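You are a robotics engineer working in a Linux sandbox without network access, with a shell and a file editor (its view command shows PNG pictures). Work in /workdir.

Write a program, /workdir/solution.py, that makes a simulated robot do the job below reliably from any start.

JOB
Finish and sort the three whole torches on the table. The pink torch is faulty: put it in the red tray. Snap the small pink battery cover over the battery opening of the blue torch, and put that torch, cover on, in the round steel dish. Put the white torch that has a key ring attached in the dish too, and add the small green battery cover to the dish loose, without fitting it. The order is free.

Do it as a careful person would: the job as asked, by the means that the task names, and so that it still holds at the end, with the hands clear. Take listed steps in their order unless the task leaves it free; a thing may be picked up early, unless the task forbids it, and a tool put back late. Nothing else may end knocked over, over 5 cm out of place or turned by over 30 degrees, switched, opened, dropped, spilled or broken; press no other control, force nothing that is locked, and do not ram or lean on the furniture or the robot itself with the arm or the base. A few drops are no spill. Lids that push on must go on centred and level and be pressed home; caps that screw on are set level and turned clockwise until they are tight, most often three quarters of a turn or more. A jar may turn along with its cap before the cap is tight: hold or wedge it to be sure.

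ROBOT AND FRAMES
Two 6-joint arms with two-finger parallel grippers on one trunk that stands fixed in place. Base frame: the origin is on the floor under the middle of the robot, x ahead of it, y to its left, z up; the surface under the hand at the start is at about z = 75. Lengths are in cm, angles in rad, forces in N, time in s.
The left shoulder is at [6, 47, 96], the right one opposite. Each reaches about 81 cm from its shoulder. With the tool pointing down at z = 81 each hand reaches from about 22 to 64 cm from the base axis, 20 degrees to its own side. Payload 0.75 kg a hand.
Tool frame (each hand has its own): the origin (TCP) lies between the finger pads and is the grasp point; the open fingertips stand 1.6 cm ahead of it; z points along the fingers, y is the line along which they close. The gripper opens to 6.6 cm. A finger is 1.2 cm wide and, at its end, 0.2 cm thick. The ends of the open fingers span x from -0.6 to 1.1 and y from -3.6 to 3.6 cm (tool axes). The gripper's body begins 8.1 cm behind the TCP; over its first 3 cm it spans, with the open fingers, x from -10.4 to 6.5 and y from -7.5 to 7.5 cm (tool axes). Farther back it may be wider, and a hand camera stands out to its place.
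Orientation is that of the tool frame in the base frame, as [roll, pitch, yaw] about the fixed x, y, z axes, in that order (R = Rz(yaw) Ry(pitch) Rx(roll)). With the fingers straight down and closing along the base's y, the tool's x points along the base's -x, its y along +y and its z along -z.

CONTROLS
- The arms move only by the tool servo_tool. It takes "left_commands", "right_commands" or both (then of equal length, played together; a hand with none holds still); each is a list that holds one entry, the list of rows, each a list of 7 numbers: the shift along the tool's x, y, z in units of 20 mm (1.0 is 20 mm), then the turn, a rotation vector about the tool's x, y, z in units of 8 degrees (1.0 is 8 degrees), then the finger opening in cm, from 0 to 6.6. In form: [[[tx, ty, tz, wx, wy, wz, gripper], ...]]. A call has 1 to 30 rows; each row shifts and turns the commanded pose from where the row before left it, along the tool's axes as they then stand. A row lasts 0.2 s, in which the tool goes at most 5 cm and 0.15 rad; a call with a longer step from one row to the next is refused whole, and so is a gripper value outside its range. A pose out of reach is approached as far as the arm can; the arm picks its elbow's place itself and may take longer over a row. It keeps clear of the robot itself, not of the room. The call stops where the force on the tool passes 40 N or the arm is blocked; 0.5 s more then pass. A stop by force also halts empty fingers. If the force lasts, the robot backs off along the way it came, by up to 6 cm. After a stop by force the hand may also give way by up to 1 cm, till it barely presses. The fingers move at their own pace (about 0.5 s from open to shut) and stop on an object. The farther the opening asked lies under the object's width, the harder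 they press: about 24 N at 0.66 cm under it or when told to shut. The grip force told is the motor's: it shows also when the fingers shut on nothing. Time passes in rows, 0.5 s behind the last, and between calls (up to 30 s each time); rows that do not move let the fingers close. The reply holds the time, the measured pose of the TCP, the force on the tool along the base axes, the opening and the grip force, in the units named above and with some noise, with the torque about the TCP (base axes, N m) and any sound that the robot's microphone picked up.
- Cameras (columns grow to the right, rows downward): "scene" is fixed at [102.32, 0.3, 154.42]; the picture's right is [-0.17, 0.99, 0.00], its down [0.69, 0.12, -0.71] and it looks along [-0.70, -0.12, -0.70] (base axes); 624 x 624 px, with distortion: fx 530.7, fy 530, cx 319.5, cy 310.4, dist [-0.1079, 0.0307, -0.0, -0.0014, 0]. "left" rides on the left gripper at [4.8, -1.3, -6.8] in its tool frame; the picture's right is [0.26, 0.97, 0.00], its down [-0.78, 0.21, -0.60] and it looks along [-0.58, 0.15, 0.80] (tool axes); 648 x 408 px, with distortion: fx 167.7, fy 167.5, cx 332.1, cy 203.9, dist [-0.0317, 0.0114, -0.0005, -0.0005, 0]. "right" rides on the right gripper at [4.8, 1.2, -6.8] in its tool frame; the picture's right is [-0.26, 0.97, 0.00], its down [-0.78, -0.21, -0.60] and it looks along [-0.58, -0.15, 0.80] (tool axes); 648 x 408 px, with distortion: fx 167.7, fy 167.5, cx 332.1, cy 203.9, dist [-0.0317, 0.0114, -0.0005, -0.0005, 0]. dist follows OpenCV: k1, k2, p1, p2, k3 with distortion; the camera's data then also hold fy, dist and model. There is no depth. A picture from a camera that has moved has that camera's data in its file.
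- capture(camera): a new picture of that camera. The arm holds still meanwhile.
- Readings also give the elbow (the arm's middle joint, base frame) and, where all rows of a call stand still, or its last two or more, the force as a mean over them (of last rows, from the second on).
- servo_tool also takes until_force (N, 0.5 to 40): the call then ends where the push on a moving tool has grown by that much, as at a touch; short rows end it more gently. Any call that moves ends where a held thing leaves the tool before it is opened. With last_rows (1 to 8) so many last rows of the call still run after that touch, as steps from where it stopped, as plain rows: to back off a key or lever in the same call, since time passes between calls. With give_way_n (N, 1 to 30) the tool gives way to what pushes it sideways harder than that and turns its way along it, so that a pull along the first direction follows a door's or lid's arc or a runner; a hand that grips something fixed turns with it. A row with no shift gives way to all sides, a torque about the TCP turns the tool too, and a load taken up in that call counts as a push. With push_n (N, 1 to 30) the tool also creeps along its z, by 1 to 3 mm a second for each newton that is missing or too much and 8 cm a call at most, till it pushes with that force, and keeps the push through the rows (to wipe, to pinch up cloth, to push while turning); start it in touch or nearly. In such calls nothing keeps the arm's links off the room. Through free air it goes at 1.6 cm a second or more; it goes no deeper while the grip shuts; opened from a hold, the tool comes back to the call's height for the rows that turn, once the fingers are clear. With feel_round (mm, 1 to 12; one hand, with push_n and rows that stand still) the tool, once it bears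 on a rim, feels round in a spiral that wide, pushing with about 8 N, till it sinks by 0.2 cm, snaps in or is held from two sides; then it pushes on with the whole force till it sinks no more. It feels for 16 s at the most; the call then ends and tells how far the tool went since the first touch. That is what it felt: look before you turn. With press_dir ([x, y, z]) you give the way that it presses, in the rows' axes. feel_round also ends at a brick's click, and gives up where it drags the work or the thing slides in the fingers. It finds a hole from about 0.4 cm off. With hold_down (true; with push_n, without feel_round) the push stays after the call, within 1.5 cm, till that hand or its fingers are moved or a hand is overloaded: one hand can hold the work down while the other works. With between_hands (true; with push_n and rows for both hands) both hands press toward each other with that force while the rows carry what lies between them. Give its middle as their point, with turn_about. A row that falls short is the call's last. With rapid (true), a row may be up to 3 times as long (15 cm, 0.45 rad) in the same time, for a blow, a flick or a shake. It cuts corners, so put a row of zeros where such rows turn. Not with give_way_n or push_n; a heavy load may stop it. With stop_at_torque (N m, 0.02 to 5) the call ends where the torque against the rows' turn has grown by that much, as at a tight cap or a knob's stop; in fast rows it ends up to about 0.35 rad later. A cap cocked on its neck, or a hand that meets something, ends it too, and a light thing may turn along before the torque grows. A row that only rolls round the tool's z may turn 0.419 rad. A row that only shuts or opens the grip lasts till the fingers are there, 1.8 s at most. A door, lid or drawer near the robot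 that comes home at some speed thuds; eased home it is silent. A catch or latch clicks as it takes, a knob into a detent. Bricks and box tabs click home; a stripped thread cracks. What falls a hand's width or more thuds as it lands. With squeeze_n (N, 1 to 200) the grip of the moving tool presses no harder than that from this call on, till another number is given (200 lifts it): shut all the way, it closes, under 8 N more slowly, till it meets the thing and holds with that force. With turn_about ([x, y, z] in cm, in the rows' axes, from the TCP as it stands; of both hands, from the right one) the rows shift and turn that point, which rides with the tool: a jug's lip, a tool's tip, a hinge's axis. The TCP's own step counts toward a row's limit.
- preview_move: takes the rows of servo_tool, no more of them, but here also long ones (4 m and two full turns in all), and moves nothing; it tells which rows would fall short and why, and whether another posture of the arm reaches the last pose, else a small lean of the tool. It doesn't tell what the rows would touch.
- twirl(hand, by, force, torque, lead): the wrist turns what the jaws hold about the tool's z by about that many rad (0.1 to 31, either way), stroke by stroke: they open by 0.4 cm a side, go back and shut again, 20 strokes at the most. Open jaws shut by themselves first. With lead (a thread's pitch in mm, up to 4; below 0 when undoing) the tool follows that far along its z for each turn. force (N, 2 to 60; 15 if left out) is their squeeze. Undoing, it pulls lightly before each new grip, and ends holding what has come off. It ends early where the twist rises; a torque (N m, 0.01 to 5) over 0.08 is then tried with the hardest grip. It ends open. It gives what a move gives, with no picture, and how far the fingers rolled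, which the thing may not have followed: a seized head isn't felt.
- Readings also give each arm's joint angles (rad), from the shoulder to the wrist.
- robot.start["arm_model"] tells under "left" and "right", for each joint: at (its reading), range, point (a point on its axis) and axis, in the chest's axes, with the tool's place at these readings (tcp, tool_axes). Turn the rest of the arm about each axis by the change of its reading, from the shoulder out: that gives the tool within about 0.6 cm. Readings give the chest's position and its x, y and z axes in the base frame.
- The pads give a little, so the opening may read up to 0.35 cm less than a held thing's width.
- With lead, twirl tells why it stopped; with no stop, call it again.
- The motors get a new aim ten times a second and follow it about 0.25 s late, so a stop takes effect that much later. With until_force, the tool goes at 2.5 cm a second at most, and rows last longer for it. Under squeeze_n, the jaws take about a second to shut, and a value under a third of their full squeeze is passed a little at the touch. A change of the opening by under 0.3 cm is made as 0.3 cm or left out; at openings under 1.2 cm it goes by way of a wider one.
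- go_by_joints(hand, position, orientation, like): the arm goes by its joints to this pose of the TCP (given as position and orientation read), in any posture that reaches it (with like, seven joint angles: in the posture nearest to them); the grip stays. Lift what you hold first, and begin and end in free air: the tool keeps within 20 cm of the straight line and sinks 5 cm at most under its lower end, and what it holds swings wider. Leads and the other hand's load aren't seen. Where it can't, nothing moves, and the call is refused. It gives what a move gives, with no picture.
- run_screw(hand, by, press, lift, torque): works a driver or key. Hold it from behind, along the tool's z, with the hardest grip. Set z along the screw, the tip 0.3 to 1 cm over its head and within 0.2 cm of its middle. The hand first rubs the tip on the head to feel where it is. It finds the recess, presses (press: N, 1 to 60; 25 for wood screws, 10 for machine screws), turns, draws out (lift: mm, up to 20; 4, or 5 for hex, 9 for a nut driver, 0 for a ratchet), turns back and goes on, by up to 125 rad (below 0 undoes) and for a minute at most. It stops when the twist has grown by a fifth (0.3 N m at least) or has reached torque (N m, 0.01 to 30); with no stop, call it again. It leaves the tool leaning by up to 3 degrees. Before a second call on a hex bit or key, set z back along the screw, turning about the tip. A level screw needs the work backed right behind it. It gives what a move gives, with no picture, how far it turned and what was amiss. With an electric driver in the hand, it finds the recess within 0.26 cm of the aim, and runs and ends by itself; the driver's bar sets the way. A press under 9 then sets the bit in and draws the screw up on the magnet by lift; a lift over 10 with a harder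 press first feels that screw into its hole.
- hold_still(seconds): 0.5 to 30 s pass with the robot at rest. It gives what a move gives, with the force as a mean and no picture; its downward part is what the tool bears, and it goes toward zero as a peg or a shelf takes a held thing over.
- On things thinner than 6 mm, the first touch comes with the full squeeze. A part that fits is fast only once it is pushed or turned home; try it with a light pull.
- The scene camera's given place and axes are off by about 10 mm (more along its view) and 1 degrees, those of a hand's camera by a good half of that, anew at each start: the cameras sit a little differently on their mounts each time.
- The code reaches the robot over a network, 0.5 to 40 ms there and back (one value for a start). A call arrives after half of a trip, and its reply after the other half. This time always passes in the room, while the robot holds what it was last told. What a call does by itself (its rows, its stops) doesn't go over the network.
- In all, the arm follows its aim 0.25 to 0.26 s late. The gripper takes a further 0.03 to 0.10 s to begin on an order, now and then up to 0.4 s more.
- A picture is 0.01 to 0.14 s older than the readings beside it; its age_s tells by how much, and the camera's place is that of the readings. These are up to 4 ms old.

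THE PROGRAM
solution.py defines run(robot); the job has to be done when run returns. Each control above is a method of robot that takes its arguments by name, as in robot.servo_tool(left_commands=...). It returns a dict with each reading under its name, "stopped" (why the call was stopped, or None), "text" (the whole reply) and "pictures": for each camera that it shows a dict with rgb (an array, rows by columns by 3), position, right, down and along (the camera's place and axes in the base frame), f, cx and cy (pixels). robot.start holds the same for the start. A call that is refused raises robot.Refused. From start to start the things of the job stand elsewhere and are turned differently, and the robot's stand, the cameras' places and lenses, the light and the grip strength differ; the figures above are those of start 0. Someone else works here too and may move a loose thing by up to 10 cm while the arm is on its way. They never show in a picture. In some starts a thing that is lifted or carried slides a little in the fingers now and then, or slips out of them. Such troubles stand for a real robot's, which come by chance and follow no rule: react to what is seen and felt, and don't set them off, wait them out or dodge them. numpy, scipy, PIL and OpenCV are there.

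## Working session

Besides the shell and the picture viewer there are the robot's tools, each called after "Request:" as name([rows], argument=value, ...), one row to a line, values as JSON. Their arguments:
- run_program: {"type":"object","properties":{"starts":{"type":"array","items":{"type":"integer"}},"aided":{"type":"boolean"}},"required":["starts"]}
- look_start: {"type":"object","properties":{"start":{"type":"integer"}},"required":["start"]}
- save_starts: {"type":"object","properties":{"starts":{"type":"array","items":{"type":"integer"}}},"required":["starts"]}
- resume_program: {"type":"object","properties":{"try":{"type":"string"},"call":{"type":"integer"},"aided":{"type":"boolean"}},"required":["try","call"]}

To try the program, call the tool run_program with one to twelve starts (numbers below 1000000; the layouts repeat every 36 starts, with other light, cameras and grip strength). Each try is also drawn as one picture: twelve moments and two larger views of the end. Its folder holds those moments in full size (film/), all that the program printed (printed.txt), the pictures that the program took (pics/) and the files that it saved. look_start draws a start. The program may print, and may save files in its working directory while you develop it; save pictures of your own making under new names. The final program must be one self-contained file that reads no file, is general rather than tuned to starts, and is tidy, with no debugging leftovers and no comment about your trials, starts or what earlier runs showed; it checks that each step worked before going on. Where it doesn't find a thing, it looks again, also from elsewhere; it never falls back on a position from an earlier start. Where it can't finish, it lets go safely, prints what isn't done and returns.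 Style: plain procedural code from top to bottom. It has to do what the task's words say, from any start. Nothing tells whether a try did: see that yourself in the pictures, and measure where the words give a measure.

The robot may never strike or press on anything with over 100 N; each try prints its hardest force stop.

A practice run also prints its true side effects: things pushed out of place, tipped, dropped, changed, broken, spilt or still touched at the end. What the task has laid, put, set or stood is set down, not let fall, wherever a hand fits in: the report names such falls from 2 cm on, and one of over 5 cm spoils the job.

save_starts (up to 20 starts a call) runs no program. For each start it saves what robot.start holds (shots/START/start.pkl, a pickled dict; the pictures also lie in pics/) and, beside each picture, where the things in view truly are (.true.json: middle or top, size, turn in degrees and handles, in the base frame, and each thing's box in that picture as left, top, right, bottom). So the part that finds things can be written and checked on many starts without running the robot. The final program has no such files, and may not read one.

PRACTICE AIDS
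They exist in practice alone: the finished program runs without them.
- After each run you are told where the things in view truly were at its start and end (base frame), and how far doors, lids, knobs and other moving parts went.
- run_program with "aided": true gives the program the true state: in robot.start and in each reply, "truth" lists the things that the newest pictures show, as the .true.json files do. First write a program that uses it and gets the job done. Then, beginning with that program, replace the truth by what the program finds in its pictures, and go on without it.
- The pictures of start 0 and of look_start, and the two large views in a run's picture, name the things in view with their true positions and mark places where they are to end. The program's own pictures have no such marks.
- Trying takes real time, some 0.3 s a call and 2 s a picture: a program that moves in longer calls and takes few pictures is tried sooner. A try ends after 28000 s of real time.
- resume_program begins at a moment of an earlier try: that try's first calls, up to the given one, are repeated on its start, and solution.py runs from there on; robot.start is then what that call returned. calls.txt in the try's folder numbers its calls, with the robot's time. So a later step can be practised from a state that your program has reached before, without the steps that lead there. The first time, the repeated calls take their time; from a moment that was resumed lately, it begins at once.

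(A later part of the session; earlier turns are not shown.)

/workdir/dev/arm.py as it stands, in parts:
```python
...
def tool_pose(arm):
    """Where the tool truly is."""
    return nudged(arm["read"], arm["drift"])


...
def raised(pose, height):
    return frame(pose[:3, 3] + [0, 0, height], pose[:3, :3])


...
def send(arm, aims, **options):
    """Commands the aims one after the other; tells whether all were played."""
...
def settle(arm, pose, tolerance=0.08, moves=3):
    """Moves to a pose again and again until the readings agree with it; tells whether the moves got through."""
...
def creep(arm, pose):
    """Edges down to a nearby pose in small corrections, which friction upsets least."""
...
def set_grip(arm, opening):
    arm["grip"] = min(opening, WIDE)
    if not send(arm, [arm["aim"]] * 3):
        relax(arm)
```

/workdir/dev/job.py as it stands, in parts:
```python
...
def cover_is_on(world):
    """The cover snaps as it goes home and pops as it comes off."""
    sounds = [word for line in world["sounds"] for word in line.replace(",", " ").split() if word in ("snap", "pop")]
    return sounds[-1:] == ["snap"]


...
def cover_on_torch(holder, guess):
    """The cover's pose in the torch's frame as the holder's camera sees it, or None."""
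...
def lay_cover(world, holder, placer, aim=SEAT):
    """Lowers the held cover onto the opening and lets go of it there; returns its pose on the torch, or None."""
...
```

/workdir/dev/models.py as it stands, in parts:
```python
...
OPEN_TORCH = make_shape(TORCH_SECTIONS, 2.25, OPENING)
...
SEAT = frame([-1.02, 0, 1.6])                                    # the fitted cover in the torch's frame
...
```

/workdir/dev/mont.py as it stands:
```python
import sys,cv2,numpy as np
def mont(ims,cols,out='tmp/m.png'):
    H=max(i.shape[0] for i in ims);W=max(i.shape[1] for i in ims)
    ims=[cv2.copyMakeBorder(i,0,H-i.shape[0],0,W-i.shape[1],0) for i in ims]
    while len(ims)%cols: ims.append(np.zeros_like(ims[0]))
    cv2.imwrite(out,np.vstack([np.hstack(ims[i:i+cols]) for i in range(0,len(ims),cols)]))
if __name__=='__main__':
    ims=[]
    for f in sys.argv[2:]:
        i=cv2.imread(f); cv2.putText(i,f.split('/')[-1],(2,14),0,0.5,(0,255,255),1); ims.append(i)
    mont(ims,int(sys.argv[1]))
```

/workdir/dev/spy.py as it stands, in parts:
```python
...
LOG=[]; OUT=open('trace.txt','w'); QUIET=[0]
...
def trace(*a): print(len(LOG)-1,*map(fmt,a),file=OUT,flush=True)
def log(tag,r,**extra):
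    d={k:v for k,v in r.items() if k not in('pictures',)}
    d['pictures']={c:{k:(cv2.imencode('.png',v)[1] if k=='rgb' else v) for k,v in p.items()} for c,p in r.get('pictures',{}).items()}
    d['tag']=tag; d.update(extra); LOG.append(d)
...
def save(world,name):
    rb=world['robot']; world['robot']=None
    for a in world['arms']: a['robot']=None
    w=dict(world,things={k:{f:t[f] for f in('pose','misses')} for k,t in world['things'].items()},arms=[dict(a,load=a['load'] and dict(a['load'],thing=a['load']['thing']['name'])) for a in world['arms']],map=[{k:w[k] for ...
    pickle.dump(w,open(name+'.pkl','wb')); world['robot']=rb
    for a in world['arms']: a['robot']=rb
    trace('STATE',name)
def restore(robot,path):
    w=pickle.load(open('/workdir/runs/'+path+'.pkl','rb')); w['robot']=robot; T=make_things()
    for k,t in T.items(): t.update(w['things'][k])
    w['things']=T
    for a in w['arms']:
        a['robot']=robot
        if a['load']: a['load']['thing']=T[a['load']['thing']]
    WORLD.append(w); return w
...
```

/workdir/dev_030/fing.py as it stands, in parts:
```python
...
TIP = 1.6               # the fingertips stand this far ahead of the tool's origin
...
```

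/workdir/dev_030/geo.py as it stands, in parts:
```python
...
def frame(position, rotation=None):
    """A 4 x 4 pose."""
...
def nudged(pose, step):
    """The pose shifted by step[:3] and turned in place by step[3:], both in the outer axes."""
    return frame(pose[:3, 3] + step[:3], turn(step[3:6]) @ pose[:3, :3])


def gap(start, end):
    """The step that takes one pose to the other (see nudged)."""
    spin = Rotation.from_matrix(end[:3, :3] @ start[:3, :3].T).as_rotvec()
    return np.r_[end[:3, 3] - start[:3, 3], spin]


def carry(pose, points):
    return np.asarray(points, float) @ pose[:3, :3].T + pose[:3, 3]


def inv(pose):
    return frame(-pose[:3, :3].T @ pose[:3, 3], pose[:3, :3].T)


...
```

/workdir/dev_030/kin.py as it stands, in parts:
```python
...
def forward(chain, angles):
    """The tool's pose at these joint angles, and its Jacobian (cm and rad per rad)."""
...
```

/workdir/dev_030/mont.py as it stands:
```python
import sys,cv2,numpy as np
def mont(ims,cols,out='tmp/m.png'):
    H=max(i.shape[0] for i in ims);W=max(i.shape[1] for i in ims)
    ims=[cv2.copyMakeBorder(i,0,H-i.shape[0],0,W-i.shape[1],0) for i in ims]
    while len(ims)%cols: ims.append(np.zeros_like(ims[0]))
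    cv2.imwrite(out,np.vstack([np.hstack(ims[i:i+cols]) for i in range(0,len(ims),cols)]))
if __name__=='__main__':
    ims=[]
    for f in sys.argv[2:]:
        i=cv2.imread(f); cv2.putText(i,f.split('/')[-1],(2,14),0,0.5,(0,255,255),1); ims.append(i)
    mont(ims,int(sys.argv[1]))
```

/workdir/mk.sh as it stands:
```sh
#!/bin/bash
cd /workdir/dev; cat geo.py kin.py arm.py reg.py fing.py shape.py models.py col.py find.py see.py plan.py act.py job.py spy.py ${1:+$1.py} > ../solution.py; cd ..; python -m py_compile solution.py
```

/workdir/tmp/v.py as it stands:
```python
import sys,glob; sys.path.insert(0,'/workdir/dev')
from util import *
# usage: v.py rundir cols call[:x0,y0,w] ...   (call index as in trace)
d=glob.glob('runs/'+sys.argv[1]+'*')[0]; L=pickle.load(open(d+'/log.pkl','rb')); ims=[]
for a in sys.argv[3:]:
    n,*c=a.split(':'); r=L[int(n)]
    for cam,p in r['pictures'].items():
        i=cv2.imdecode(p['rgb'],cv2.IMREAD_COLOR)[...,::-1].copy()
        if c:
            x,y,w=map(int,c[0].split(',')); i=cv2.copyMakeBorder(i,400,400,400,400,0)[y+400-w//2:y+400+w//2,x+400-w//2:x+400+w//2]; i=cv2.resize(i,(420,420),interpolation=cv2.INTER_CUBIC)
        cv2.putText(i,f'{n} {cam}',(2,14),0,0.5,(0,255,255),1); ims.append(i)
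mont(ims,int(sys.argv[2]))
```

```bash
cd /workdir/runs; for r in 036 037 038 039; do echo == $r; cat ${r}_start12/trace.txt | cut -c1-200; done; echo; sed -n '/STATE ahead/,$p' 034_start12/trace.txt | cut -c1-200 | head -70
```

```text
== 036
0 CASE 0.25 0.0 0.0
3  load True 0.75 [ 0.09 -0.01 -0.   -0.   -0.3   0.  ]
4  cover 0.6 [ 0.35 -0.25  1.21 -0.2  -0.1  -0.1 ] [ 0.33 -0.19  1.22 -0.2  -0.1   0.5 ]
17  cover 0.66 [ 0.42  0.07  0.4  -0.2  -0.1   0.1 ] [ 0.36  0.1   0.4  -0.1  -0.2   0.2 ]
22  cover 0.6 [ 0.21  0.03  0.24 -0.1  -0.1   0.1 ] [ 0.22  0.02  0.24 -0.1  -0.1   1.3 ]
26  cover 0.98 [0.22 0.02 0.   0.   0.   0.  ] [ 0.11  0.04  0.    0.   -0.    0.4 ]
26 LAID [ 0.11  0.04  0.    0.   -0.    0.4 ]
44  cover 0.57 [ 0.11  0.04  0.    0.   -0.    0.4 ] [ 0.08  0.02  0.    0.   -0.   -0.1 ]
44  press [-7.6  9.2  7.4] [32.66 -1.39 80.63] [32.25 -3.49 77.23]
46  cover 0.57 [ 0.08  0.02  0.    0.   -0.   -0.1 ] [ 0.08  0.01  0.    0.   -0.   -0.2 ]
46  press [-2.3  5.   9.1] [32.66 -1.39 80.6 ] [32.26 -3.5  77.22]
48  cover 0.57 [ 0.08  0.01  0.    0.   -0.   -0.2 ] [ 0.07  0.01  0.    0.   -0.    0.1 ]
48  press [-4.8  5.9 12.4] [32.67 -1.4  80.58] [32.26 -3.5  77.22]
50  cover 0.6 [ 0.07  0.01  0.    0.   -0.    0.1 ] [ 0.11  0.02  0.    0.   -0.   -0.4 ]
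50  press [-2.6  3.6 14.5] [32.66 -1.37 80.51] [32.26 -3.5  77.22]
52  cover 0.59 [ 0.11  0.02  0.    0.   -0.   -0.4 ] [ 0.12  0.04  0.    0.   -0.   -0.1 ]
52  press [-2.5  1.3 15.2] [32.65 -1.35 80.48] [32.26 -3.51 77.21]
54  cover 0.6 [ 0.12  0.04  0.    0.   -0.   -0.1 ] [ 0.11  0.04  0.    0.   -0.   -0.2 ]
54  press [ 1.1 -2.3 17.1] [32.6  -1.32 80.43] [32.26 -3.51 77.21]
56  cover 0.6 [ 0.11  0.04  0.    0.   -0.   -0.2 ] [ 0.12  0.04  0.    0.   -0.   -0.1 ]
56  press [ 2.5 -2.9 21.8] [32.6  -1.32 80.41] [32.26 -3.51 77.21]
58  cover 0.6 [ 0.12  0.04  0.    0.   -0.   -0.1 ] [ 0.12  0.05  0.    0.   -0.    0.6 ]
58  press [-3.6  4.2 23. ] [32.59 -1.32 80.4 ] [32.25 -3.51 77.21]
60  cover 0.58 [ 0.12  0.05  0.    0.   -0.    0.6 ] [ 0.11  0.05  0.    0.   -0.    0.6 ]
60  press [-5.8  8.2 25.7] [32.58 -1.32 80.39] [32.25 -3.5  77.21]
62  cover 0.56 [ 0.11  0.05  0.    0.   -0.    0.6 ] [ 0.09  0.07  0.    0.   -0.    1.5 ]
62  press [-1.1  0.  28.4] [32.58 -1.33 80.39] [32.25 -3.5  77.2 ]
63 RESULT False
64  cover 0.74 [ 0.11  0.04  0.    0.   -0.    0.4 ] [ 0.07  0.    0.    0.   -0.    0.1 ]
64 real time 35
== 037
0 CASE -0.25 0.0 0.0
3  load True 0.75 [ 0.07 -0.01  0.02 -0.   -0.4   0.1 ]
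4  cover 0.63 [-0.1  -0.28  1.2  -0.   -0.1   0.3 ] [-0.12 -0.22  1.2  -0.   -0.2   1.1 ]
17  cover 0.66 [-0.13  0.07  0.37 -0.1  -0.1  -0.2 ] [-0.18  0.13  0.37 -0.1  -0.1   0.  ]
21  cover 0.7 [-0.25 -0.01  0.31  0.   -0.1  -0.1 ] [-0.25 -0.02  0.32  0.   -0.1   0.2 ]
25  cover 0.96 [-0.25 -0.02  0.    0.    0.    0.  ] [-0.23 -0.   -0.   -0.    0.    0.6 ]
25 LAID [-0.23 -0.   -0.   -0.    0.    0.6 ]
43  cover 0.62 [-0.23 -0.   -0.   -0.    0.    0.6 ] [-0.2   0.08 -0.   -0.    0.   -1.1 ]
43  press [-5.7  9.3  6.6] [32.49 -1.54 80.51] [32.23 -3.51 77.24]
45  cover 0.63 [-0.2   0.08 -0.   -0.    0.   -1.1 ] [-0.23  0.09 -0.   -0.    0.   -1.6 ]
45  press [-1.9  3.1  7.8] [32.44 -1.58 80.51] [32.22 -3.52 77.23]
47  cover 0.62 [-0.23  0.09 -0.   -0.    0.   -1.6 ] [-0.23  0.09 -0.   -0.    0.   -1.2 ]
47  press [-3.5  4.  11.4] [32.45 -1.57 80.5 ] [32.22 -3.52 77.23]
49  cover 0.62 [-0.23  0.09 -0.   -0.    0.   -1.2 ] [-0.22  0.09 -0.   -0.    0.   -1.4 ]
49  press [-1.   0.6 13.1] [32.44 -1.57 80.49] [32.21 -3.52 77.23]
51  cover 0.62 [-0.22  0.09 -0.   -0.    0.   -1.4 ] [-0.22  0.09 -0.   -0.    0.   -1.6 ]
51  press [ 4.9 -4.7 17.2] [32.42 -1.58 80.47] [32.21 -3.51 77.23]
53  cover 0.62 [-0.22  0.09 -0.   -0.    0.   -1.6 ] [-0.22  0.09 -0.   -0.    0.   -1.4 ]
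53  press [-2.7  1.9 17. ] [32.42 -1.56 80.46] [32.2  -3.51 77.22]
55  cover 0.61 [-0.22  0.09 -0.   -0.    0.   -1.4 ] [-0.21  0.1  -0.   -0.    0.   -1.5 ]
55  press [ 4.7 -6.9 19.1] [32.41 -1.56 80.46] [32.2  -3.51 77.22]
57  cover 0.6 [-0.21  0.1  -0.   -0.    0.   -1.5 ] [-0.21  0.1  -0.   -0.    0.   -1.5 ]
57  press [ 3.  -4.4 23.4] [32.41 -1.55 80.42] [32.19 -3.5  77.22]
59  cover 0.6 [-0.21  0.1  -0.   -0.    0.   -1.5 ] [-0.22  0.12 -0.   -0.    0.   -0.3 ]
59  press [-2.5  4.4 25.1] [32.4  -1.55 80.41] [32.18 -3.5  77.22]
61  cover 0.56 [-0.22  0.12 -0.   -0.    0.   -0.3 ] [-0.22  0.13 -0.   -0.    0.   -0.1 ]
61  press [-1.6  4.8 29.1] [32.38 -1.55 80.4 ] [32.21 -3.49 77.19]
62 RESULT False
63  cover 0.65 [-0.23 -0.   -0.   -0.    0.    0.6 ] [-0.05  0.19 -0.   -0.    0.   -0.9 ]
63 real time 38
== 038
0 CASE 0.0 0.17 0.0
3  load True 0.76 [ 0.07 -0.02  0.03 -0.   -0.6   0.1 ]
4  cover 0.57 [-0.04  0.14  1.26  0.   -0.3   0.2 ] [-0.08  0.15  1.26  0.   -0.3   0.3 ]
17  cover 0.56 [ 0.05  0.24  0.48  0.   -0.   -0.2 ] [ 0.04  0.31  0.48  0.   -0.1  -0.8 ]
22  cover 0.63 [-0.01  0.17  0.22  0.1  -0.1  -0.1 ] [-0.03  0.22  0.22  0.1  -0.1   0.1 ]
26  cover 0.85 [-0.03  0.22  0.    0.    0.    0.  ] [-0.01  0.2   0.    0.   -0.   -0.2 ]
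26 LAID [-0.01  0.2   0.    0.   -0.   -0.2 ]
44  cover 0.56 [-0.01  0.2   0.    0.   -0.   -0.2 ] [-0.01  0.25  0.    0.   -0.   -1.3 ]
44  press [-2.5  2.9  5.7] [32.45 -1.47 80.62] [32.22 -3.51 77.24]
46  cover 0.55 [-0.01  0.25  0.    0.   -0.   -1.3 ] [ 0.04  0.27  0.    0.   -0.   -1.6 ]
46  press [ 2.3 -1.8  8.6] [32.42 -1.44 80.59] [32.22 -3.52 77.23]
48  cover 0.56 [ 0.04  0.27  0.    0.   -0.   -1.6 ] [ 0.03  0.25  0.    0.   -0.   -1.1 ]
48  press [ 3.4 -4.3  9.5] [32.37 -1.37 80.45] [32.22 -3.52 77.23]
50  cover 0.59 [ 0.03  0.25  0.    0.   -0.   -1.1 ] [ 0.04  0.26  0.    0.   -0.   -0.5 ]
50  press [-1.4  1.5 11.9] [32.34 -1.36 80.42] [32.22 -3.52 77.21]
52  cover 0.57 [ 0.04  0.26  0.    0.   -0.   -0.5 ] [ 0.05  0.28  0.    0.   -0.   -0.  ]
52  press [  9.4 -10.4  14.6] [32.33 -1.35 80.41] [32.22 -3.52 77.21]
54  cover 0.61 [ 0.05  0.28  0.    0.   -0.   -0.  ] [ 0.06  0.27  0.    0.   -0.   -0.5 ]
54  press [ 6.2 -6.5 17.2] [32.31 -1.34 80.41] [32.2  -3.51 77.21]
56  cover 0.59 [ 0.06  0.27  0.    0.   -0.   -0.5 ] [ 0.06  0.28  0.    0.   -0.   -0.2 ]
56  press [ 6.  -8.3 19.3] [32.3  -1.33 80.4 ] [32.2 -3.5 77.2]
58  cover 0.57 [ 0.06  0.28  0.    0.   -0.   -0.2 ] [ 0.06  0.29  0.    0.   -0.   -0.2 ]
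58  press [ 4.7 -4.3 23.5] [32.29 -1.33 80.39] [32.19 -3.5  77.2 ]
60  cover 0.6 [ 0.06  0.29  0.    0.   -0.   -0.2 ] [ 0.08  0.29  0.    0.   -0.    0.1 ]
60  press [-3.4  3.5 24.6] [32.27 -1.32 80.38] [32.18 -3.49 77.2 ]
62  cover 0.6 [ 0.08  0.29  0.    0.   -0.    0.1 ] [ 0.09  0.29  0.    0.   -0.   -0.6 ]
62  press [-4.   4.4 26. ] [32.24 -1.3  80.38] [32.17 -3.48 77.2 ]
63 RESULT False
64  cover 0.6 [-0.01  0.2   0.    0.   -0.   -0.2 ] [ 0.18  0.37  0.    0.   -0.    0.8 ]
64 real time 41
== 039
0 CASE 0.0 0.0 6.0
3  load True 0.76 [ 0.08 -0.01  0.   -0.   -0.4   0.1 ]
4  cover 0.73 [ 0.01 -0.23  1.2  -0.2  -0.2   6.3 ] [-0.   -0.18  1.2  -0.2  -0.3   6.5 ]
14  cover 0.58 [-0.04 -0.01  0.7  -0.3   0.7   6.  ] [-0.1   0.03  0.7  -0.3   0.7   6.6 ]
27  cover 0.71 [ 0.04  0.02  0.19  0.3  -0.3   6.1 ] [ 0.04  0.04  0.19  0.3  -0.3   7.  ]
31  cover 0.83 [0.04 0.04 0.   0.   0.   0.  ] [ 0.12  0.02  0.    0.   -0.    7.9 ]
31 LAID [ 0.12  0.02  0.    0.   -0.    7.9 ]
49  cover 0.58 [ 0.12  0.02  0.    0.   -0.    7.9 ] [ 0.14  0.02  0.    0.   -0.    7.9 ]
49  press [ 4.1 -5.9  6.8] [32.58 -1.23 80.56] [32.28 -3.54 77.21]
51  cover 0.57 [ 0.14  0.02  0.    0.   -0.    7.9 ] [ 0.14  0.02  0.    0.   -0.    7.3 ]
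51  press [ 6.6 -7.2 10.3] [32.57 -1.22 80.55] [32.27 -3.54 77.21]
53  cover 0.59 [ 0.14  0.02  0.    0.   -0.    7.3 ] [ 0.15  0.02  0.    0.   -0.    7.5 ]
53  press [ 4.4 -6.  12.4] [32.57 -1.21 80.53] [32.27 -3.54 77.21]
55  cover 0.59 [ 0.15  0.02  0.    0.   -0.    7.5 ] [ 0.15  0.03  0.    0.   -0.    7.1 ]
55  press [ 0.4 -0.2 16.2] [32.55 -1.2  80.53] [32.26 -3.53 77.21]
57  cover 0.58 [ 0.15  0.03  0.    0.   -0.    7.1 ] [ 0.15  0.03  0.    0.   -0.    7.3 ]
57  press [ 5.8 -7.  16.5] [32.55 -1.2  80.51] [32.25 -3.53 77.21]
58 !! heard: snap
59  cover 0.59 [ 0.15  0.03  0.    0.   -0.    7.3 ] [ 0.15  0.04  0.    0.   -0.    7.7 ]
59  press [ 3.2 -5.5 12.3] [32.51 -1.13 80.44] [32.24 -3.52 77.21]
60 RESULT True
61  cover 0.43 [ 0.12  0.02  0.    0.   -0.    7.9 ] [ 0.04  0.02  0.    0.   -0.    8.8 ]
61 real time 37

92 STATE ahead
95       T [('cov', 32.0, -1.5, 76.5, 90.0, 7), ('bat', 32.2, -2.2, 79.7, 90.0, 8)]
95  load True 0.77 [ 0.09 -0.   -0.03 -0.   -0.3   0.1 ]
96       T [('cov', 32.0, -1.5, 76.5, 90.0, 7), ('bat', 32.2, -2.2, 79.8, 90.0, 8)]
96  cover 0.51 [ 0.05 -0.18  1.18 -0.2   0.1   0.  ] [ 0.03 -0.13  1.18 -0.2   0.1   0.5 ]
105       T [('cov', 32.0, -1.5, 76.5, 90.0, 7), ('bat', 32.0, -2.3, 79.2, 90.0, 8)]
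105  cover 0.66 [-0.02  0.02  0.68 -0.5   0.4   0.2 ] [-0.02  0.06  0.68 -0.5   0.4   0.4 ]
115       T [('cov', 32.0, -1.5, 76.5, 90.0, 7), ('bat', 32.0, -2.3, 78.8, 90.0, 7)]
115  cover 0.67 [-0.01  0.    0.28 -0.   -0.3  -0.2 ] [-0.02 -0.02  0.28 -0.   -0.3   0.3 ]
119       T [('cov', 32.0, -1.5, 76.5, 90.0, 7), ('bat', 32.0, -2.2, 78.5, 90.0, 7)]
119  cover 0.98 [-0.02 -0.02  0.    0.    0.    0.  ] [ 0.1   0.03  0.    0.   -0.    0.3 ]
135       T [('cov', 32.0, -1.5, 76.5, 90.0, 7), ('bat', 32.0, -2.2, 78.5, 90.0, 7)]
135  cover 0.59 [ 0.1   0.03  0.    0.   -0.    0.3 ] [ 0.12  0.01  0.    0.   -0.   -0.2 ]
135  press [ 1.  -1.2 10.4] [32.59 -1.34 80.62] [32.26 -3.51 77.22]
137       T [('cov', 32.0, -1.5, 76.5, 90.0, 7), ('bat', 32.0, -2.2, 78.5, 90.0, 7)]
137  cover 0.6 [ 0.12  0.01  0.    0.   -0.   -0.2 ] [ 0.12  0.01  0.    0.   -0.    0.1 ]
137  press [-0.9  0.9 10.9] [32.58 -1.35 80.58] [32.26 -3.52 77.22]
139       T [('cov', 32.0, -1.6, 76.5, 90.0, 7), ('bat', 32.0, -2.2, 78.5, 90.0, 7)]
139  cover 0.6 [ 0.12  0.01  0.    0.   -0.    0.1 ] [ 0.13  0.01  0.    0.   -0.    0.  ]
139  press [ 3.2 -3.1 14.6] [32.58 -1.34 80.56] [32.26 -3.52 77.22]
141       T [('cov', 32.0, -1.6, 76.5, 90.0, 7), ('bat', 32.0, -2.2, 78.4, 90.0, 9)]
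141  cover 0.6 [ 0.13  0.01  0.    0.   -0.    0.  ] [ 0.15  0.02  0.    0.   -0.    0.4 ]
141  press [ 1.2 -0.3 14. ] [32.57 -1.33 80.53] [32.25 -3.52 77.22]
143       T [('cov', 32.0, -1.5, 76.5, 90.0, 7), ('bat', 32.0, -2.2, 78.4, 91.0, 9)]
143  cover 0.6 [ 0.15  0.02  0.    0.   -0.    0.4 ] [ 0.15  0.02  0.    0.   -0.    0.3 ]
143  press [ 5.4 -6.1 18. ] [32.56 -1.34 80.52] [32.25 -3.51 77.22]
144 !! heard: snap
145       T [('cov', 32.0, -1.5, 76.5, 90.0, 7), ('bat', 32.0, -2.2, 78.4, 91.0, 11)]
145  cover 0.6 [ 0.15  0.02  0.    0.   -0.    0.3 ] [ 0.11  0.01  0.    0.   -0.    0.3 ]
145  press [-3.4  0.8 18.1] [32.53 -1.29 80.46] [32.24 -3.5  77.22]
148 put in blue torch <[ 47.72 -21.84  78.91] [176. -29.  46.]>
151       T [('cov', 48.8, -20.6, 81.7, 43.0, 18), ('bat', 48.6, -20.8, 83.7, 44.0, 18)]
151  vessel 0.88 [ 0.  -0.   0.  -0.2  0.4 -0.7] 0.46 [-0.03 -0.07 -0.02 -0.4  -0.2  -1.3 ]
153       T [('cov', 48.6, -20.8, 80.7, 44.0, 18), ('bat', 48.4, -21.0, 82.7, 45.0, 18)]
154  down 2.7 [ 0.03  0.08  0.01 -0.1  -0.3   0.4 ] [ 0.  -0.2 -0.9] 2.18
155  down 2.1 [-0.06 -0.03  0.14 -0.1   0.1   0.3 ] [ 6.8  1.7 -3.3] 2.18
156  down 1.5 [ 0.11 -0.05  0.11 -0.1  -0.1  -0.2 ] [-4.2  0.6 -3.5] 2.18
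157  down 1.0 [-0.03  0.04 -0.12  0.1  -0.1   0.6 ] [-0.2  0.6 -2.7] 2.18
158  down 0.5 [ 0.   -0.12 -0.11 -0.3   0.   -0.4 ] [ 3.9  3.4 -2.5] 2.18
159  down 0 [ 0.07 -0.01 -0.06 -0.1  -0.1   0.  ] [ 8.   5.3 -1.8] 2.18
162 real time 175
```

```bash
cd /workdir; cat dev/util.py; python - <<'E'
import pickle
L=pickle.load(open('runs/034_start12/log.pkl','rb'))
for n in (119,143,145):
  for t in L[n]['truth']:
    if t['name'] in('covered torch','battery cover'): print(n,t)
print(L[144]['text'])
E
python tmp/v.py 036 3 26:324,200,200 44:324,200,200 52:324,200,200 58:324,200,200 62:324,200,200 64:324,200,200
```

```text
import pickle, json, sys, time, glob, os
import numpy as np, cv2
np.set_printoptions(suppress=True,linewidth=220,precision=3)
sys.path.insert(0,'/workdir/dev')
from mont import mont
def load_log(d):
    L=pickle.load(open(d+'/log.pkl','rb'))
    for r in L:
        for c,p in r['pictures'].items(): p['rgb']=cv2.imdecode(p['rgb'],cv2.IMREAD_COLOR)
    return L
def load_start(i): return pickle.load(open(f'/workdir/shots/{i}/start.pkl','rb'))
def truth(i):
    T={}
    for c in ['scene','left','right']:
        for t in json.load(open(f'/workdir/shots/{i}/pics/000_{c}.true.json'))['things']:
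            n=t['name']
            if n=='torch': n='white' if t['tilt']>50 else 'pink'
            if n=='covered torch': n='blue'
            if n=='battery cover': n='pc' if t['centre'][1]>-3 and t['yaw']==90 else 'gc'
            n={'steel parts dish':'dish','red reject tray':'tray'}.get(n,n)
            T.setdefault(n,t)
    return T
def use(*names):
    g=sys._getframe(1).f_globals
    for n in names: exec(compile(open(f'/workdir/dev/{n}.py').read(),n+'.py','exec'),g)
def deg(s): return np.r_[s[:3],np.degrees(s[3:6])].round(2)
119 {'name': 'covered torch', 'centre': [32.0, -1.5, 76.5], 'size': [6.3, 2.6, 3.2], 'yaw': 90.0, 'tilt': 7, 'foot_top_z': [74.5, 78.4]}
119 {'name': 'battery cover', 'centre': [26.5, -19.2, 75.2], 'size': [3.6, 1.3, 0.5], 'yaw': 7.0, 'tilt': 0, 'foot_top_z': [75.0, 75.5]}
119 {'name': 'battery cover', 'centre': [32.0, -2.2, 78.5], 'size': [3.6, 1.3, 0.5], 'yaw': 90.0, 'tilt': 7, 'foot_top_z': [78.1, 79.0]}
143 {'name': 'covered torch', 'centre': [32.0, -1.5, 76.5], 'size': [6.3, 2.6, 3.2], 'yaw': 90.0, 'tilt': 7, 'foot_top_z': [74.5, 78.4]}
143 {'name': 'battery cover', 'centre': [26.5, -19.2, 75.2], 'size': [3.6, 1.3, 0.5], 'yaw': 7.0, 'tilt': 0, 'foot_top_z': [75.0, 75.5]}
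143 {'name': 'battery cover', 'centre': [32.0, -2.2, 78.4], 'size': [3.6, 1.3, 0.5], 'yaw': 91.0, 'tilt': 9, 'foot_top_z': [77.9, 79.0]}
145 {'name': 'covered torch', 'centre': [32.0, -1.5, 76.5], 'size': [6.3, 2.6, 3.2], 'yaw': 90.0, 'tilt': 7, 'foot_top_z': [74.5, 78.4]}
145 {'name': 'battery cover', 'centre': [26.5, -19.2, 75.2], 'size': [3.6, 1.3, 0.5], 'yaw': 7.0, 'tilt': 0, 'foot_top_z': [75.0, 75.5]}
145 {'name': 'battery cover', 'centre': [32.0, -2.2, 78.4], 'size': [3.6, 1.3, 0.5], 'yaw': 91.0, 'tilt': 11, 'foot_top_z': [77.8, 79.0]}
clock: 237.8
left_position: [32.53, -1.29, 80.46]
left_orientation: [3.098, -0.581, -1.476]
left_force: [-3.4, 0.8, 18.1]
left_wrist_torque: [-0.3, -0.48, 0.29]
left_opening: 0.0
left_grasp_force: 22.2
left_joint angles: [0.955, 0.642, 0.0, 1.63, 0.735, 0.482, 2.012]
left_elbow: [19.1, 28.4, 116.5]
right_position: [32.29, -3.53, 77.24]
right_orientation: [3.067, -0.709, 1.641]
right_force: [-0.6, 0.2, 1.3]
right_wrist_torque: [-0.07, -0.03, -0.04]
right_opening: 2.16
right_grasp_force: 28.3
right_joint angles: [0.869, 0.627, 0.0, 1.897, 1.529, 0.41, 1.0]
right_elbow: [20.49, -29.9, 116.8]
left joints allow a turn about the tool's z of: [5.061, -1.047]
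chest position: [-0.0, -0.01, 96.0]
chest axes: [[1.0, 0.0, 0.0001], [0.0, 1.0, 0.0], [-0.0001, 0.0, 1.0]]
heard: snap
```

View /workdir/tmp/m.png

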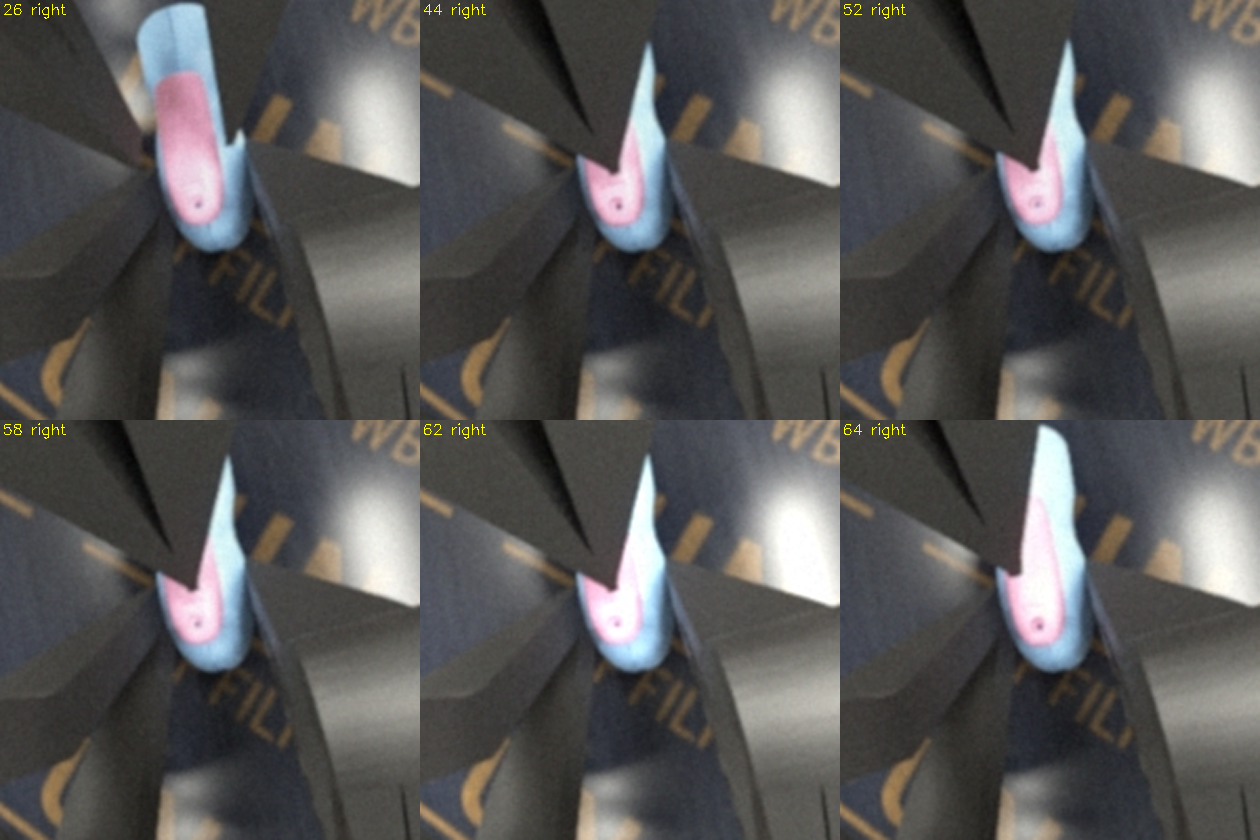

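```bash
cd /workdir; cat > dev/x7.py <<'E'
FRESH=1
def _run(robot):
    world=restore(robot,'034_start12/ahead'); placer,holder=world['arms']; world['things']['blue torch']['shape']=OPEN_TORCH
    seen=lay_cover(world,holder,placer)
    trace('LAID',gap(SEAT,seen)); world['seen']=seen; save(world,'laid')
E
./mk.sh x7
```

```text
(no output)
```

Request:
resume_program(try="034_start12", call=92, aided=true)

```text
start 12: the program ran to its end; ended at 219 s after 31 calls; force stops 0; side effects: blue torch is still touched; picture: runs/040_start12/film.png
truly, at the start (base frame, cm): torch middle [53.6, 12.0, 76.5], turned 139.0 degrees; red reject tray middle [29.0, 20.5, 76.7], turned 102.0 degrees; covered torch middle [41.9, -3.9, 76.5], turned 96.0 degrees; steel parts dish middle [47.5, -19.2, 76.7], turned -158.0 degrees; battery cover middle [26.5, -19.2, 75.2], turned 7.0 degrees; torch middle [69.9, -27.9, 76.2], turned -69.0 degrees; pliers middle [34.9, 78.8, 75.8], turned 180.0 degrees; screw jar middle [51.0, 61.0, 78.0], turned 90.0 degrees; press lever middle [58.9, 46.2, 100.2], turned to -0.0 degrees (shut 0.0, open 100.0); kitchen scale middle [61.0, 74.0, 75.9], turned 90.0 degrees; battery cover middle [40.0, 5.0, 75.2], turned 90.0 degrees; light module middle [63.1, -7.0, 75.5], turned -96.0 degrees; press ram middle [64.0, 42.0, 91.0], slid to -0.0 (shut 0.0, open 5.2); light module middle [67.0, -10.9, 75.5], turned -80.0 degrees; light module middle [63.4, -1.1, 75.7], turned -131.0 degrees; kitchen scale tare button middle [69.6, 79.5, 76.9], slid to -0.0 (shut 0.0, open 0.2)
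truly, at the end (base frame, cm): torch middle [53.6, 12.0, 76.5], turned 139.0 degrees; red reject tray middle [37.3, 18.8, 76.7], turned 102.0 degrees; covered torch middle [32.1, -1.6, 76.5], turned 89.0 degrees; steel parts dish middle [47.5, -19.2, 76.7], turned -158.0 degrees; torch middle [69.9, -27.9, 76.2], turned -69.0 degrees; battery cover middle [32.1, -2.3, 78.5], turned 91.0 degrees; light module middle [63.1, -7.0, 75.5], turned -96.0 degrees; light module middle [63.4, -1.1, 75.7], turned -131.0 degrees; mating upper half middle [62.0, 8.8, 75.7], turned 41.0 degrees; lower shell middle [63.5, 4.9, 75.7], turned 71.0 degrees; light module middle [66.6, -2.7, 75.7], turned -106.0 degrees; light module middle [67.3, -5.5, 75.7], turned 59.0 degrees; light module middle [67.0, -10.9, 75.5], turned -80.0 degrees; mating upper half middle [68.0, 4.3, 75.7], turned -166.0 degrees; mating upper half middle [69.1, 1.3, 75.9], turned 112.0 degrees; light module middle [71.3, -3.7, 75.7], turned -144.0 degrees
truly, parts that move: press lever turns from 0 (shut) to 100 (open) degrees: -0 at the start, -0 to -0 on the way, -0 at the end; press ram slides from 0 (shut) to 52 (open) mm: -0 at the start, -0 to -0 on the way, -0 at the end; kitchen scale tare button slides from 0 (shut) to 2 (open) mm: -0 at the start, -0 to -0 on the way, -0 at the end
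```

```bash
cd /workdir; cat runs/040_start12/trace.txt | cut -c1-180; tail -3 runs/040_start12/calls.txt | cut -c1-150
cat > dev/x8.py <<'E'
FRESH=1
def _run(robot):
    world=restore(robot,'040_start12/laid'); placer,holder=world['arms']; world['things']['blue torch']['shape']=OPEN_TORCH
    Q=open('/workdir/dev/queue.txt').read().strip().split('\n'); open('/workdir/dev/queue.txt','w').write('\n'.join(Q[1:]))
    px,py,op=map(float,Q[0].split()); seen=world['seen']
    torch, facing = holder["load"]["thing"]["pose"], tool_pose(placer)[:3, :3]
    touching = frame(carry(torch @ seen, [px, py, 0.38]) - facing @ [-0.5, 0, TIP], facing)
    set_grip(placer, op)
    settle(placer, raised(touching, 0.5))
    creep(placer, raised(touching, 0.1))
    jacobian = forward(placer["chain"], placer["joints"])[1]
    down = jacobian @ (jacobian[2] / [1, 1, 1, 0.3, 0.3, 0.3]); down /= -down[2]
    out=[f'CASE {px} {py} {op} opening {placer["opening"]}']
    for _ in range(8):
        through = send(placer, [nudged(placer["aim"], down * depth) for depth in (0.2, 0.4, 0.6)])
        seen = cover_on_torch(holder, seen)
        t=[t for t in LOG[-1]['truth'] if t['name']=='battery cover' and t['centre'][2]>77][0]
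        tip=carry(inv(torch)@tool_pose(placer),[-0.5,0,TIP])-SEAT[:3,3]
        out.append(f"{len(LOG)-1} F{placer['force'][2]:.0f} tip{tip} seen{gap(SEAT,seen)[:2]} {t['centre']} y{t['yaw']} t{t['tilt']} {t['foot_top_z']} {'SNAP' if cover_is_on(world) else ''}")
        if cover_is_on(world) or not through or seen is None or placer["force"][2] > 27: break
    open('/workdir/tmp/a.txt','a').write('\n'.join(out)+'\n')
E
./mk.sh x8; : > tmp/a.txt; printf '0 0 0\n0.5 0 0\n-0.4 0 0\n0.3 0.2 0\n0.3 -0.2 0\n0.3 0 0.6\n' > dev/queue.txt
```

```text
3       T [('cov', 32.0, -1.5, 76.5, 90.0, 7), ('bat', 32.1, -2.2, 79.8, 90.0, 8)]
3  load True 0.75 [ 0.07 -0.01  0.02 -0.   -0.4   0.1 ]
4       T [('cov', 32.0, -1.5, 76.5, 90.0, 7), ('bat', 32.1, -2.2, 79.8, 90.0, 8)]
4  cover 0.6 [ 0.02 -0.18  1.27  0.1   0.1   0.2 ] [-0.02 -0.14  1.28  0.1   0.    0.7 ]
17       T [('cov', 32.0, -1.5, 76.5, 90.0, 7), ('bat', 31.9, -2.2, 78.9, 90.0, 8)]
17  cover 0.59 [ 0.09  0.06  0.41 -0.2   0.1  -0.1 ] [ 0.06  0.14  0.41 -0.2   0.1   0.1 ]
27       T [('cov', 32.0, -1.5, 76.5, 90.0, 7), ('bat', 32.1, -2.3, 78.8, 90.0, 8)]
27  cover 0.61 [-0.03 -0.02  0.24  0.1  -0.3  -0.  ] [-0.01 -0.03  0.24  0.2  -0.4   1.  ]
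31       T [('cov', 32.1, -1.6, 76.5, 89.0, 7), ('bat', 32.1, -2.3, 78.5, 91.0, 7)]
31  cover 0.85 [-0.01 -0.03  0.    0.    0.    0.  ] [ 0.07  0.03  0.    0.   -0.    1.7 ]
31 LAID [ 0.07  0.03  0.    0.   -0.    1.7 ]
31 STATE laid
31 real time 19
121 217.9 s servo_tool
122 219.4 s servo_tool
123 219.4 s capture
```

Request:
resume_program(try="040_start12", call=123, aided=true)

```text
start 12: the program ran to its end; ended at 239 s after 24 calls; force stops 0; side effects: blue torch is still touched; blue torch/cap is still touched; picture: runs/041_start12/film.png
truly, at the start (base frame, cm): torch middle [53.6, 12.0, 76.5], turned 139.0 degrees; red reject tray middle [29.0, 20.5, 76.7], turned 102.0 degrees; covered torch middle [41.9, -3.9, 76.5], turned 96.0 degrees; steel parts dish middle [47.5, -19.2, 76.7], turned -158.0 degrees; battery cover middle [26.5, -19.2, 75.2], turned 7.0 degrees; torch middle [69.9, -27.9, 76.2], turned -69.0 degrees; pliers middle [34.9, 78.8, 75.8], turned 180.0 degrees; screw jar middle [51.0, 61.0, 78.0], turned 90.0 degrees; press lever middle [58.9, 46.2, 100.2], turned to -0.0 degrees (shut 0.0, open 100.0); kitchen scale middle [61.0, 74.0, 75.9], turned 90.0 degrees; battery cover middle [40.0, 5.0, 75.2], turned 90.0 degrees; light module middle [63.1, -7.0, 75.5], turned -96.0 degrees; press ram middle [64.0, 42.0, 91.0], slid to -0.0 (shut 0.0, open 5.2); light module middle [67.0, -10.9, 75.5], turned -80.0 degrees; light module middle [63.4, -1.1, 75.7], turned -131.0 degrees; kitchen scale tare button middle [69.6, 79.5, 76.9], slid to -0.0 (shut 0.0, open 0.2)
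truly, at the end (base frame, cm): torch middle [53.6, 12.0, 76.5], turned 139.0 degrees; red reject tray middle [37.3, 18.8, 76.7], turned 102.0 degrees; covered torch middle [32.1, -1.6, 76.5], turned 90.0 degrees; steel parts dish middle [47.5, -19.2, 76.7], turned -158.0 degrees; torch middle [69.9, -27.9, 76.2], turned -69.0 degrees; battery cover middle [32.0, -2.3, 78.4], turned 92.0 degrees; light module middle [63.1, -7.0, 75.5], turned -96.0 degrees; light module middle [63.4, -1.1, 75.7], turned -131.0 degrees; mating upper half middle [62.0, 8.8, 75.7], turned 41.0 degrees; lower shell middle [63.5, 4.9, 75.7], turned 71.0 degrees; light module middle [66.6, -2.7, 75.7], turned -106.0 degrees; light module middle [67.3, -5.5, 75.7], turned 59.0 degrees; light module middle [67.0, -10.9, 75.5], turned -80.0 degrees; mating upper half middle [68.0, 4.3, 75.7], turned -166.0 degrees; mating upper half middle [69.1, 1.3, 75.9], turned 112.0 degrees; mating upper half middle [69.9, 8.5, 75.5], turned 161.0 degrees
truly, parts that move: press lever turns from 0 (shut) to 100 (open) degrees: -0 at the start, -0 to -0 on the way, -0 at the end; press ram slides from 0 (shut) to 52 (open) mm: -0 at the start, -0 to -0 on the way, -0 at the end; kitchen scale tare button slides from 0 (shut) to 2 (open) mm: -0 at the start, -0 to -0 on the way, -0 at the end
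```

Request:
resume_program(try="040_start12", call=123, aided=true)

```text
start 12: the program ran to its end; ended at 241 s after 29 calls; force stops 0; side effects: blue torch is still touched; blue torch/cap is still touched; picture: runs/042_start12/film.png
truly, at the start (base frame, cm): torch middle [53.6, 12.0, 76.5], turned 139.0 degrees; red reject tray middle [29.0, 20.5, 76.7], turned 102.0 degrees; covered torch middle [41.9, -3.9, 76.5], turned 96.0 degrees; steel parts dish middle [47.5, -19.2, 76.7], turned -158.0 degrees; battery cover middle [26.5, -19.2, 75.2], turned 7.0 degrees; torch middle [69.9, -27.9, 76.2], turned -69.0 degrees; pliers middle [34.9, 78.8, 75.8], turned 180.0 degrees; screw jar middle [51.0, 61.0, 78.0], turned 90.0 degrees; press lever middle [58.9, 46.2, 100.2], turned to -0.0 degrees (shut 0.0, open 100.0); kitchen scale middle [61.0, 74.0, 75.9], turned 90.0 degrees; battery cover middle [40.0, 5.0, 75.2], turned 90.0 degrees; light module middle [63.1, -7.0, 75.5], turned -96.0 degrees; press ram middle [64.0, 42.0, 91.0], slid to -0.0 (shut 0.0, open 5.2); light module middle [67.0, -10.9, 75.5], turned -80.0 degrees; light module middle [63.4, -1.1, 75.7], turned -131.0 degrees; kitchen scale tare button middle [69.6, 79.5, 76.9], slid to -0.0 (shut 0.0, open 0.2)
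truly, at the end (base frame, cm): torch middle [53.6, 12.0, 76.5], turned 139.0 degrees; red reject tray middle [37.3, 18.8, 76.7], turned 102.0 degrees; covered torch middle [32.0, -1.6, 76.5], turned 90.0 degrees; steel parts dish middle [47.5, -19.2, 76.7], turned -158.0 degrees; battery cover middle [26.5, -19.2, 75.2], turned 7.0 degrees; torch middle [69.9, -27.9, 76.2], turned -69.0 degrees; battery cover middle [32.0, -2.2, 78.5], turned 92.0 degrees; light module middle [63.1, -7.0, 75.5], turned -96.0 degrees; light module middle [63.4, -1.1, 75.7], turned -131.0 degrees; mating upper half middle [62.0, 8.8, 75.7], turned 41.0 degrees; lower shell middle [63.5, 4.9, 75.7], turned 71.0 degrees; light module middle [66.6, -2.7, 75.7], turned -106.0 degrees; light module middle [67.3, -5.5, 75.7], turned 59.0 degrees; light module middle [67.0, -10.9, 75.5], turned -80.0 degrees; mating upper half middle [68.0, 4.3, 75.7], turned -166.0 degrees; mating upper half middle [69.1, 1.3, 75.9], turned 112.0 degrees
truly, parts that move: press lever turns from 0 (shut) to 100 (open) degrees: -0 at the start, -0 to -0 on the way, -0 at the end; press ram slides from 0 (shut) to 52 (open) mm: -0 at the start, -0 to -0 on the way, -0 at the end; kitchen scale tare button slides from 0 (shut) to 2 (open) mm: -0 at the start, -0 to -0 on the way, -0 at the end
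```

Request:
resume_program(try="040_start12", call=123, aided=true)

```text
start 12: the program ran to its end; ended at 237 s after 24 calls; force stops 0; side effects: blue torch is still touched; blue torch/cap is still touched; picture: runs/043_start12/film.png
truly, at the start (base frame, cm): torch middle [53.6, 12.0, 76.5], turned 139.0 degrees; red reject tray middle [29.0, 20.5, 76.7], turned 102.0 degrees; covered torch middle [41.9, -3.9, 76.5], turned 96.0 degrees; steel parts dish middle [47.5, -19.2, 76.7], turned -158.0 degrees; battery cover middle [26.5, -19.2, 75.2], turned 7.0 degrees; torch middle [69.9, -27.9, 76.2], turned -69.0 degrees; pliers middle [34.9, 78.8, 75.8], turned 180.0 degrees; screw jar middle [51.0, 61.0, 78.0], turned 90.0 degrees; press lever middle [58.9, 46.2, 100.2], turned to -0.0 degrees (shut 0.0, open 100.0); kitchen scale middle [61.0, 74.0, 75.9], turned 90.0 degrees; battery cover middle [40.0, 5.0, 75.2], turned 90.0 degrees; light module middle [63.1, -7.0, 75.5], turned -96.0 degrees; press ram middle [64.0, 42.0, 91.0], slid to -0.0 (shut 0.0, open 5.2); light module middle [67.0, -10.9, 75.5], turned -80.0 degrees; light module middle [63.4, -1.1, 75.7], turned -131.0 degrees; kitchen scale tare button middle [69.6, 79.5, 76.9], slid to -0.0 (shut 0.0, open 0.2)
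truly, at the end (base frame, cm): torch middle [53.6, 12.0, 76.5], turned 139.0 degrees; red reject tray middle [37.3, 18.8, 76.7], turned 102.0 degrees; covered torch middle [32.0, -1.5, 76.5], turned 90.0 degrees; steel parts dish middle [47.5, -19.2, 76.7], turned -158.0 degrees; battery cover middle [26.5, -19.2, 75.2], turned 7.0 degrees; torch middle [69.9, -27.9, 76.2], turned -69.0 degrees; battery cover middle [32.0, -2.2, 78.4], turned 92.0 degrees; light module middle [63.1, -7.0, 75.5], turned -96.0 degrees; light module middle [63.4, -1.1, 75.7], turned -131.0 degrees; mating upper half middle [62.0, 8.8, 75.7], turned 41.0 degrees; lower shell middle [63.5, 4.9, 75.7], turned 71.0 degrees; light module middle [66.6, -2.7, 75.7], turned -106.0 degrees; light module middle [67.3, -5.5, 75.7], turned 59.0 degrees; light module middle [67.0, -10.9, 75.5], turned -80.0 degrees; mating upper half middle [68.0, 4.3, 75.7], turned -166.0 degrees; mating upper half middle [69.1, 1.3, 75.9], turned 112.0 degrees
truly, parts that move: press lever turns from 0 (shut) to 100 (open) degrees: -0 at the start, -0 to -0 on the way, -0 at the end; press ram slides from 0 (shut) to 52 (open) mm: -0 at the start, -0 to -0 on the way, -0 at the end; kitchen scale tare button slides from 0 (shut) to 2 (open) mm: -0 at the start, -0 to -0 on the way, -0 at the end
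```

Request:
resume_program(try="040_start12", call=123, aided=true)

```text
start 12: the program ran to its end; ended at 238 s after 24 calls; force stops 0; side effects: blue torch is still touched; blue torch/cap is still touched; picture: runs/044_start12/film.png
truly, at the start (base frame, cm): torch middle [53.6, 12.0, 76.5], turned 139.0 degrees; red reject tray middle [29.0, 20.5, 76.7], turned 102.0 degrees; covered torch middle [41.9, -3.9, 76.5], turned 96.0 degrees; steel parts dish middle [47.5, -19.2, 76.7], turned -158.0 degrees; battery cover middle [26.5, -19.2, 75.2], turned 7.0 degrees; torch middle [69.9, -27.9, 76.2], turned -69.0 degrees; pliers middle [34.9, 78.8, 75.8], turned 180.0 degrees; screw jar middle [51.0, 61.0, 78.0], turned 90.0 degrees; press lever middle [58.9, 46.2, 100.2], turned to -0.0 degrees (shut 0.0, open 100.0); kitchen scale middle [61.0, 74.0, 75.9], turned 90.0 degrees; battery cover middle [40.0, 5.0, 75.2], turned 90.0 degrees; light module middle [63.1, -7.0, 75.5], turned -96.0 degrees; press ram middle [64.0, 42.0, 91.0], slid to -0.0 (shut 0.0, open 5.2); light module middle [67.0, -10.9, 75.5], turned -80.0 degrees; light module middle [63.4, -1.1, 75.7], turned -131.0 degrees; kitchen scale tare button middle [69.6, 79.5, 76.9], slid to -0.0 (shut 0.0, open 0.2)
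truly, at the end (base frame, cm): torch middle [53.6, 12.0, 76.5], turned 139.0 degrees; red reject tray middle [37.3, 18.8, 76.7], turned 102.0 degrees; covered torch middle [32.1, -1.6, 76.5], turned 90.0 degrees; steel parts dish middle [47.5, -19.2, 76.7], turned -158.0 degrees; battery cover middle [26.5, -19.2, 75.2], turned 7.0 degrees; torch middle [69.9, -27.9, 76.2], turned -69.0 degrees; battery cover middle [32.0, -2.2, 78.3], turned 86.0 degrees; light module middle [63.1, -7.0, 75.5], turned -96.0 degrees; light module middle [63.4, -1.1, 75.7], turned -131.0 degrees; mating upper half middle [62.0, 8.8, 75.7], turned 41.0 degrees; lower shell middle [63.5, 4.9, 75.7], turned 71.0 degrees; light module middle [66.6, -2.7, 75.7], turned -106.0 degrees; light module middle [67.3, -5.5, 75.7], turned 59.0 degrees; light module middle [67.0, -10.9, 75.5], turned -80.0 degrees; mating upper half middle [68.0, 4.3, 75.7], turned -166.0 degrees; mating upper half middle [69.1, 1.3, 75.9], turned 112.0 degrees
truly, parts that move: press lever turns from 0 (shut) to 100 (open) degrees: -0 at the start, -0 to -0 on the way, -0 at the end; press ram slides from 0 (shut) to 52 (open) mm: -0 at the start, -0 to -0 on the way, -0 at the end; kitchen scale tare button slides from 0 (shut) to 2 (open) mm: -0 at the start, -0 to -0 on the way, -0 at the end
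```

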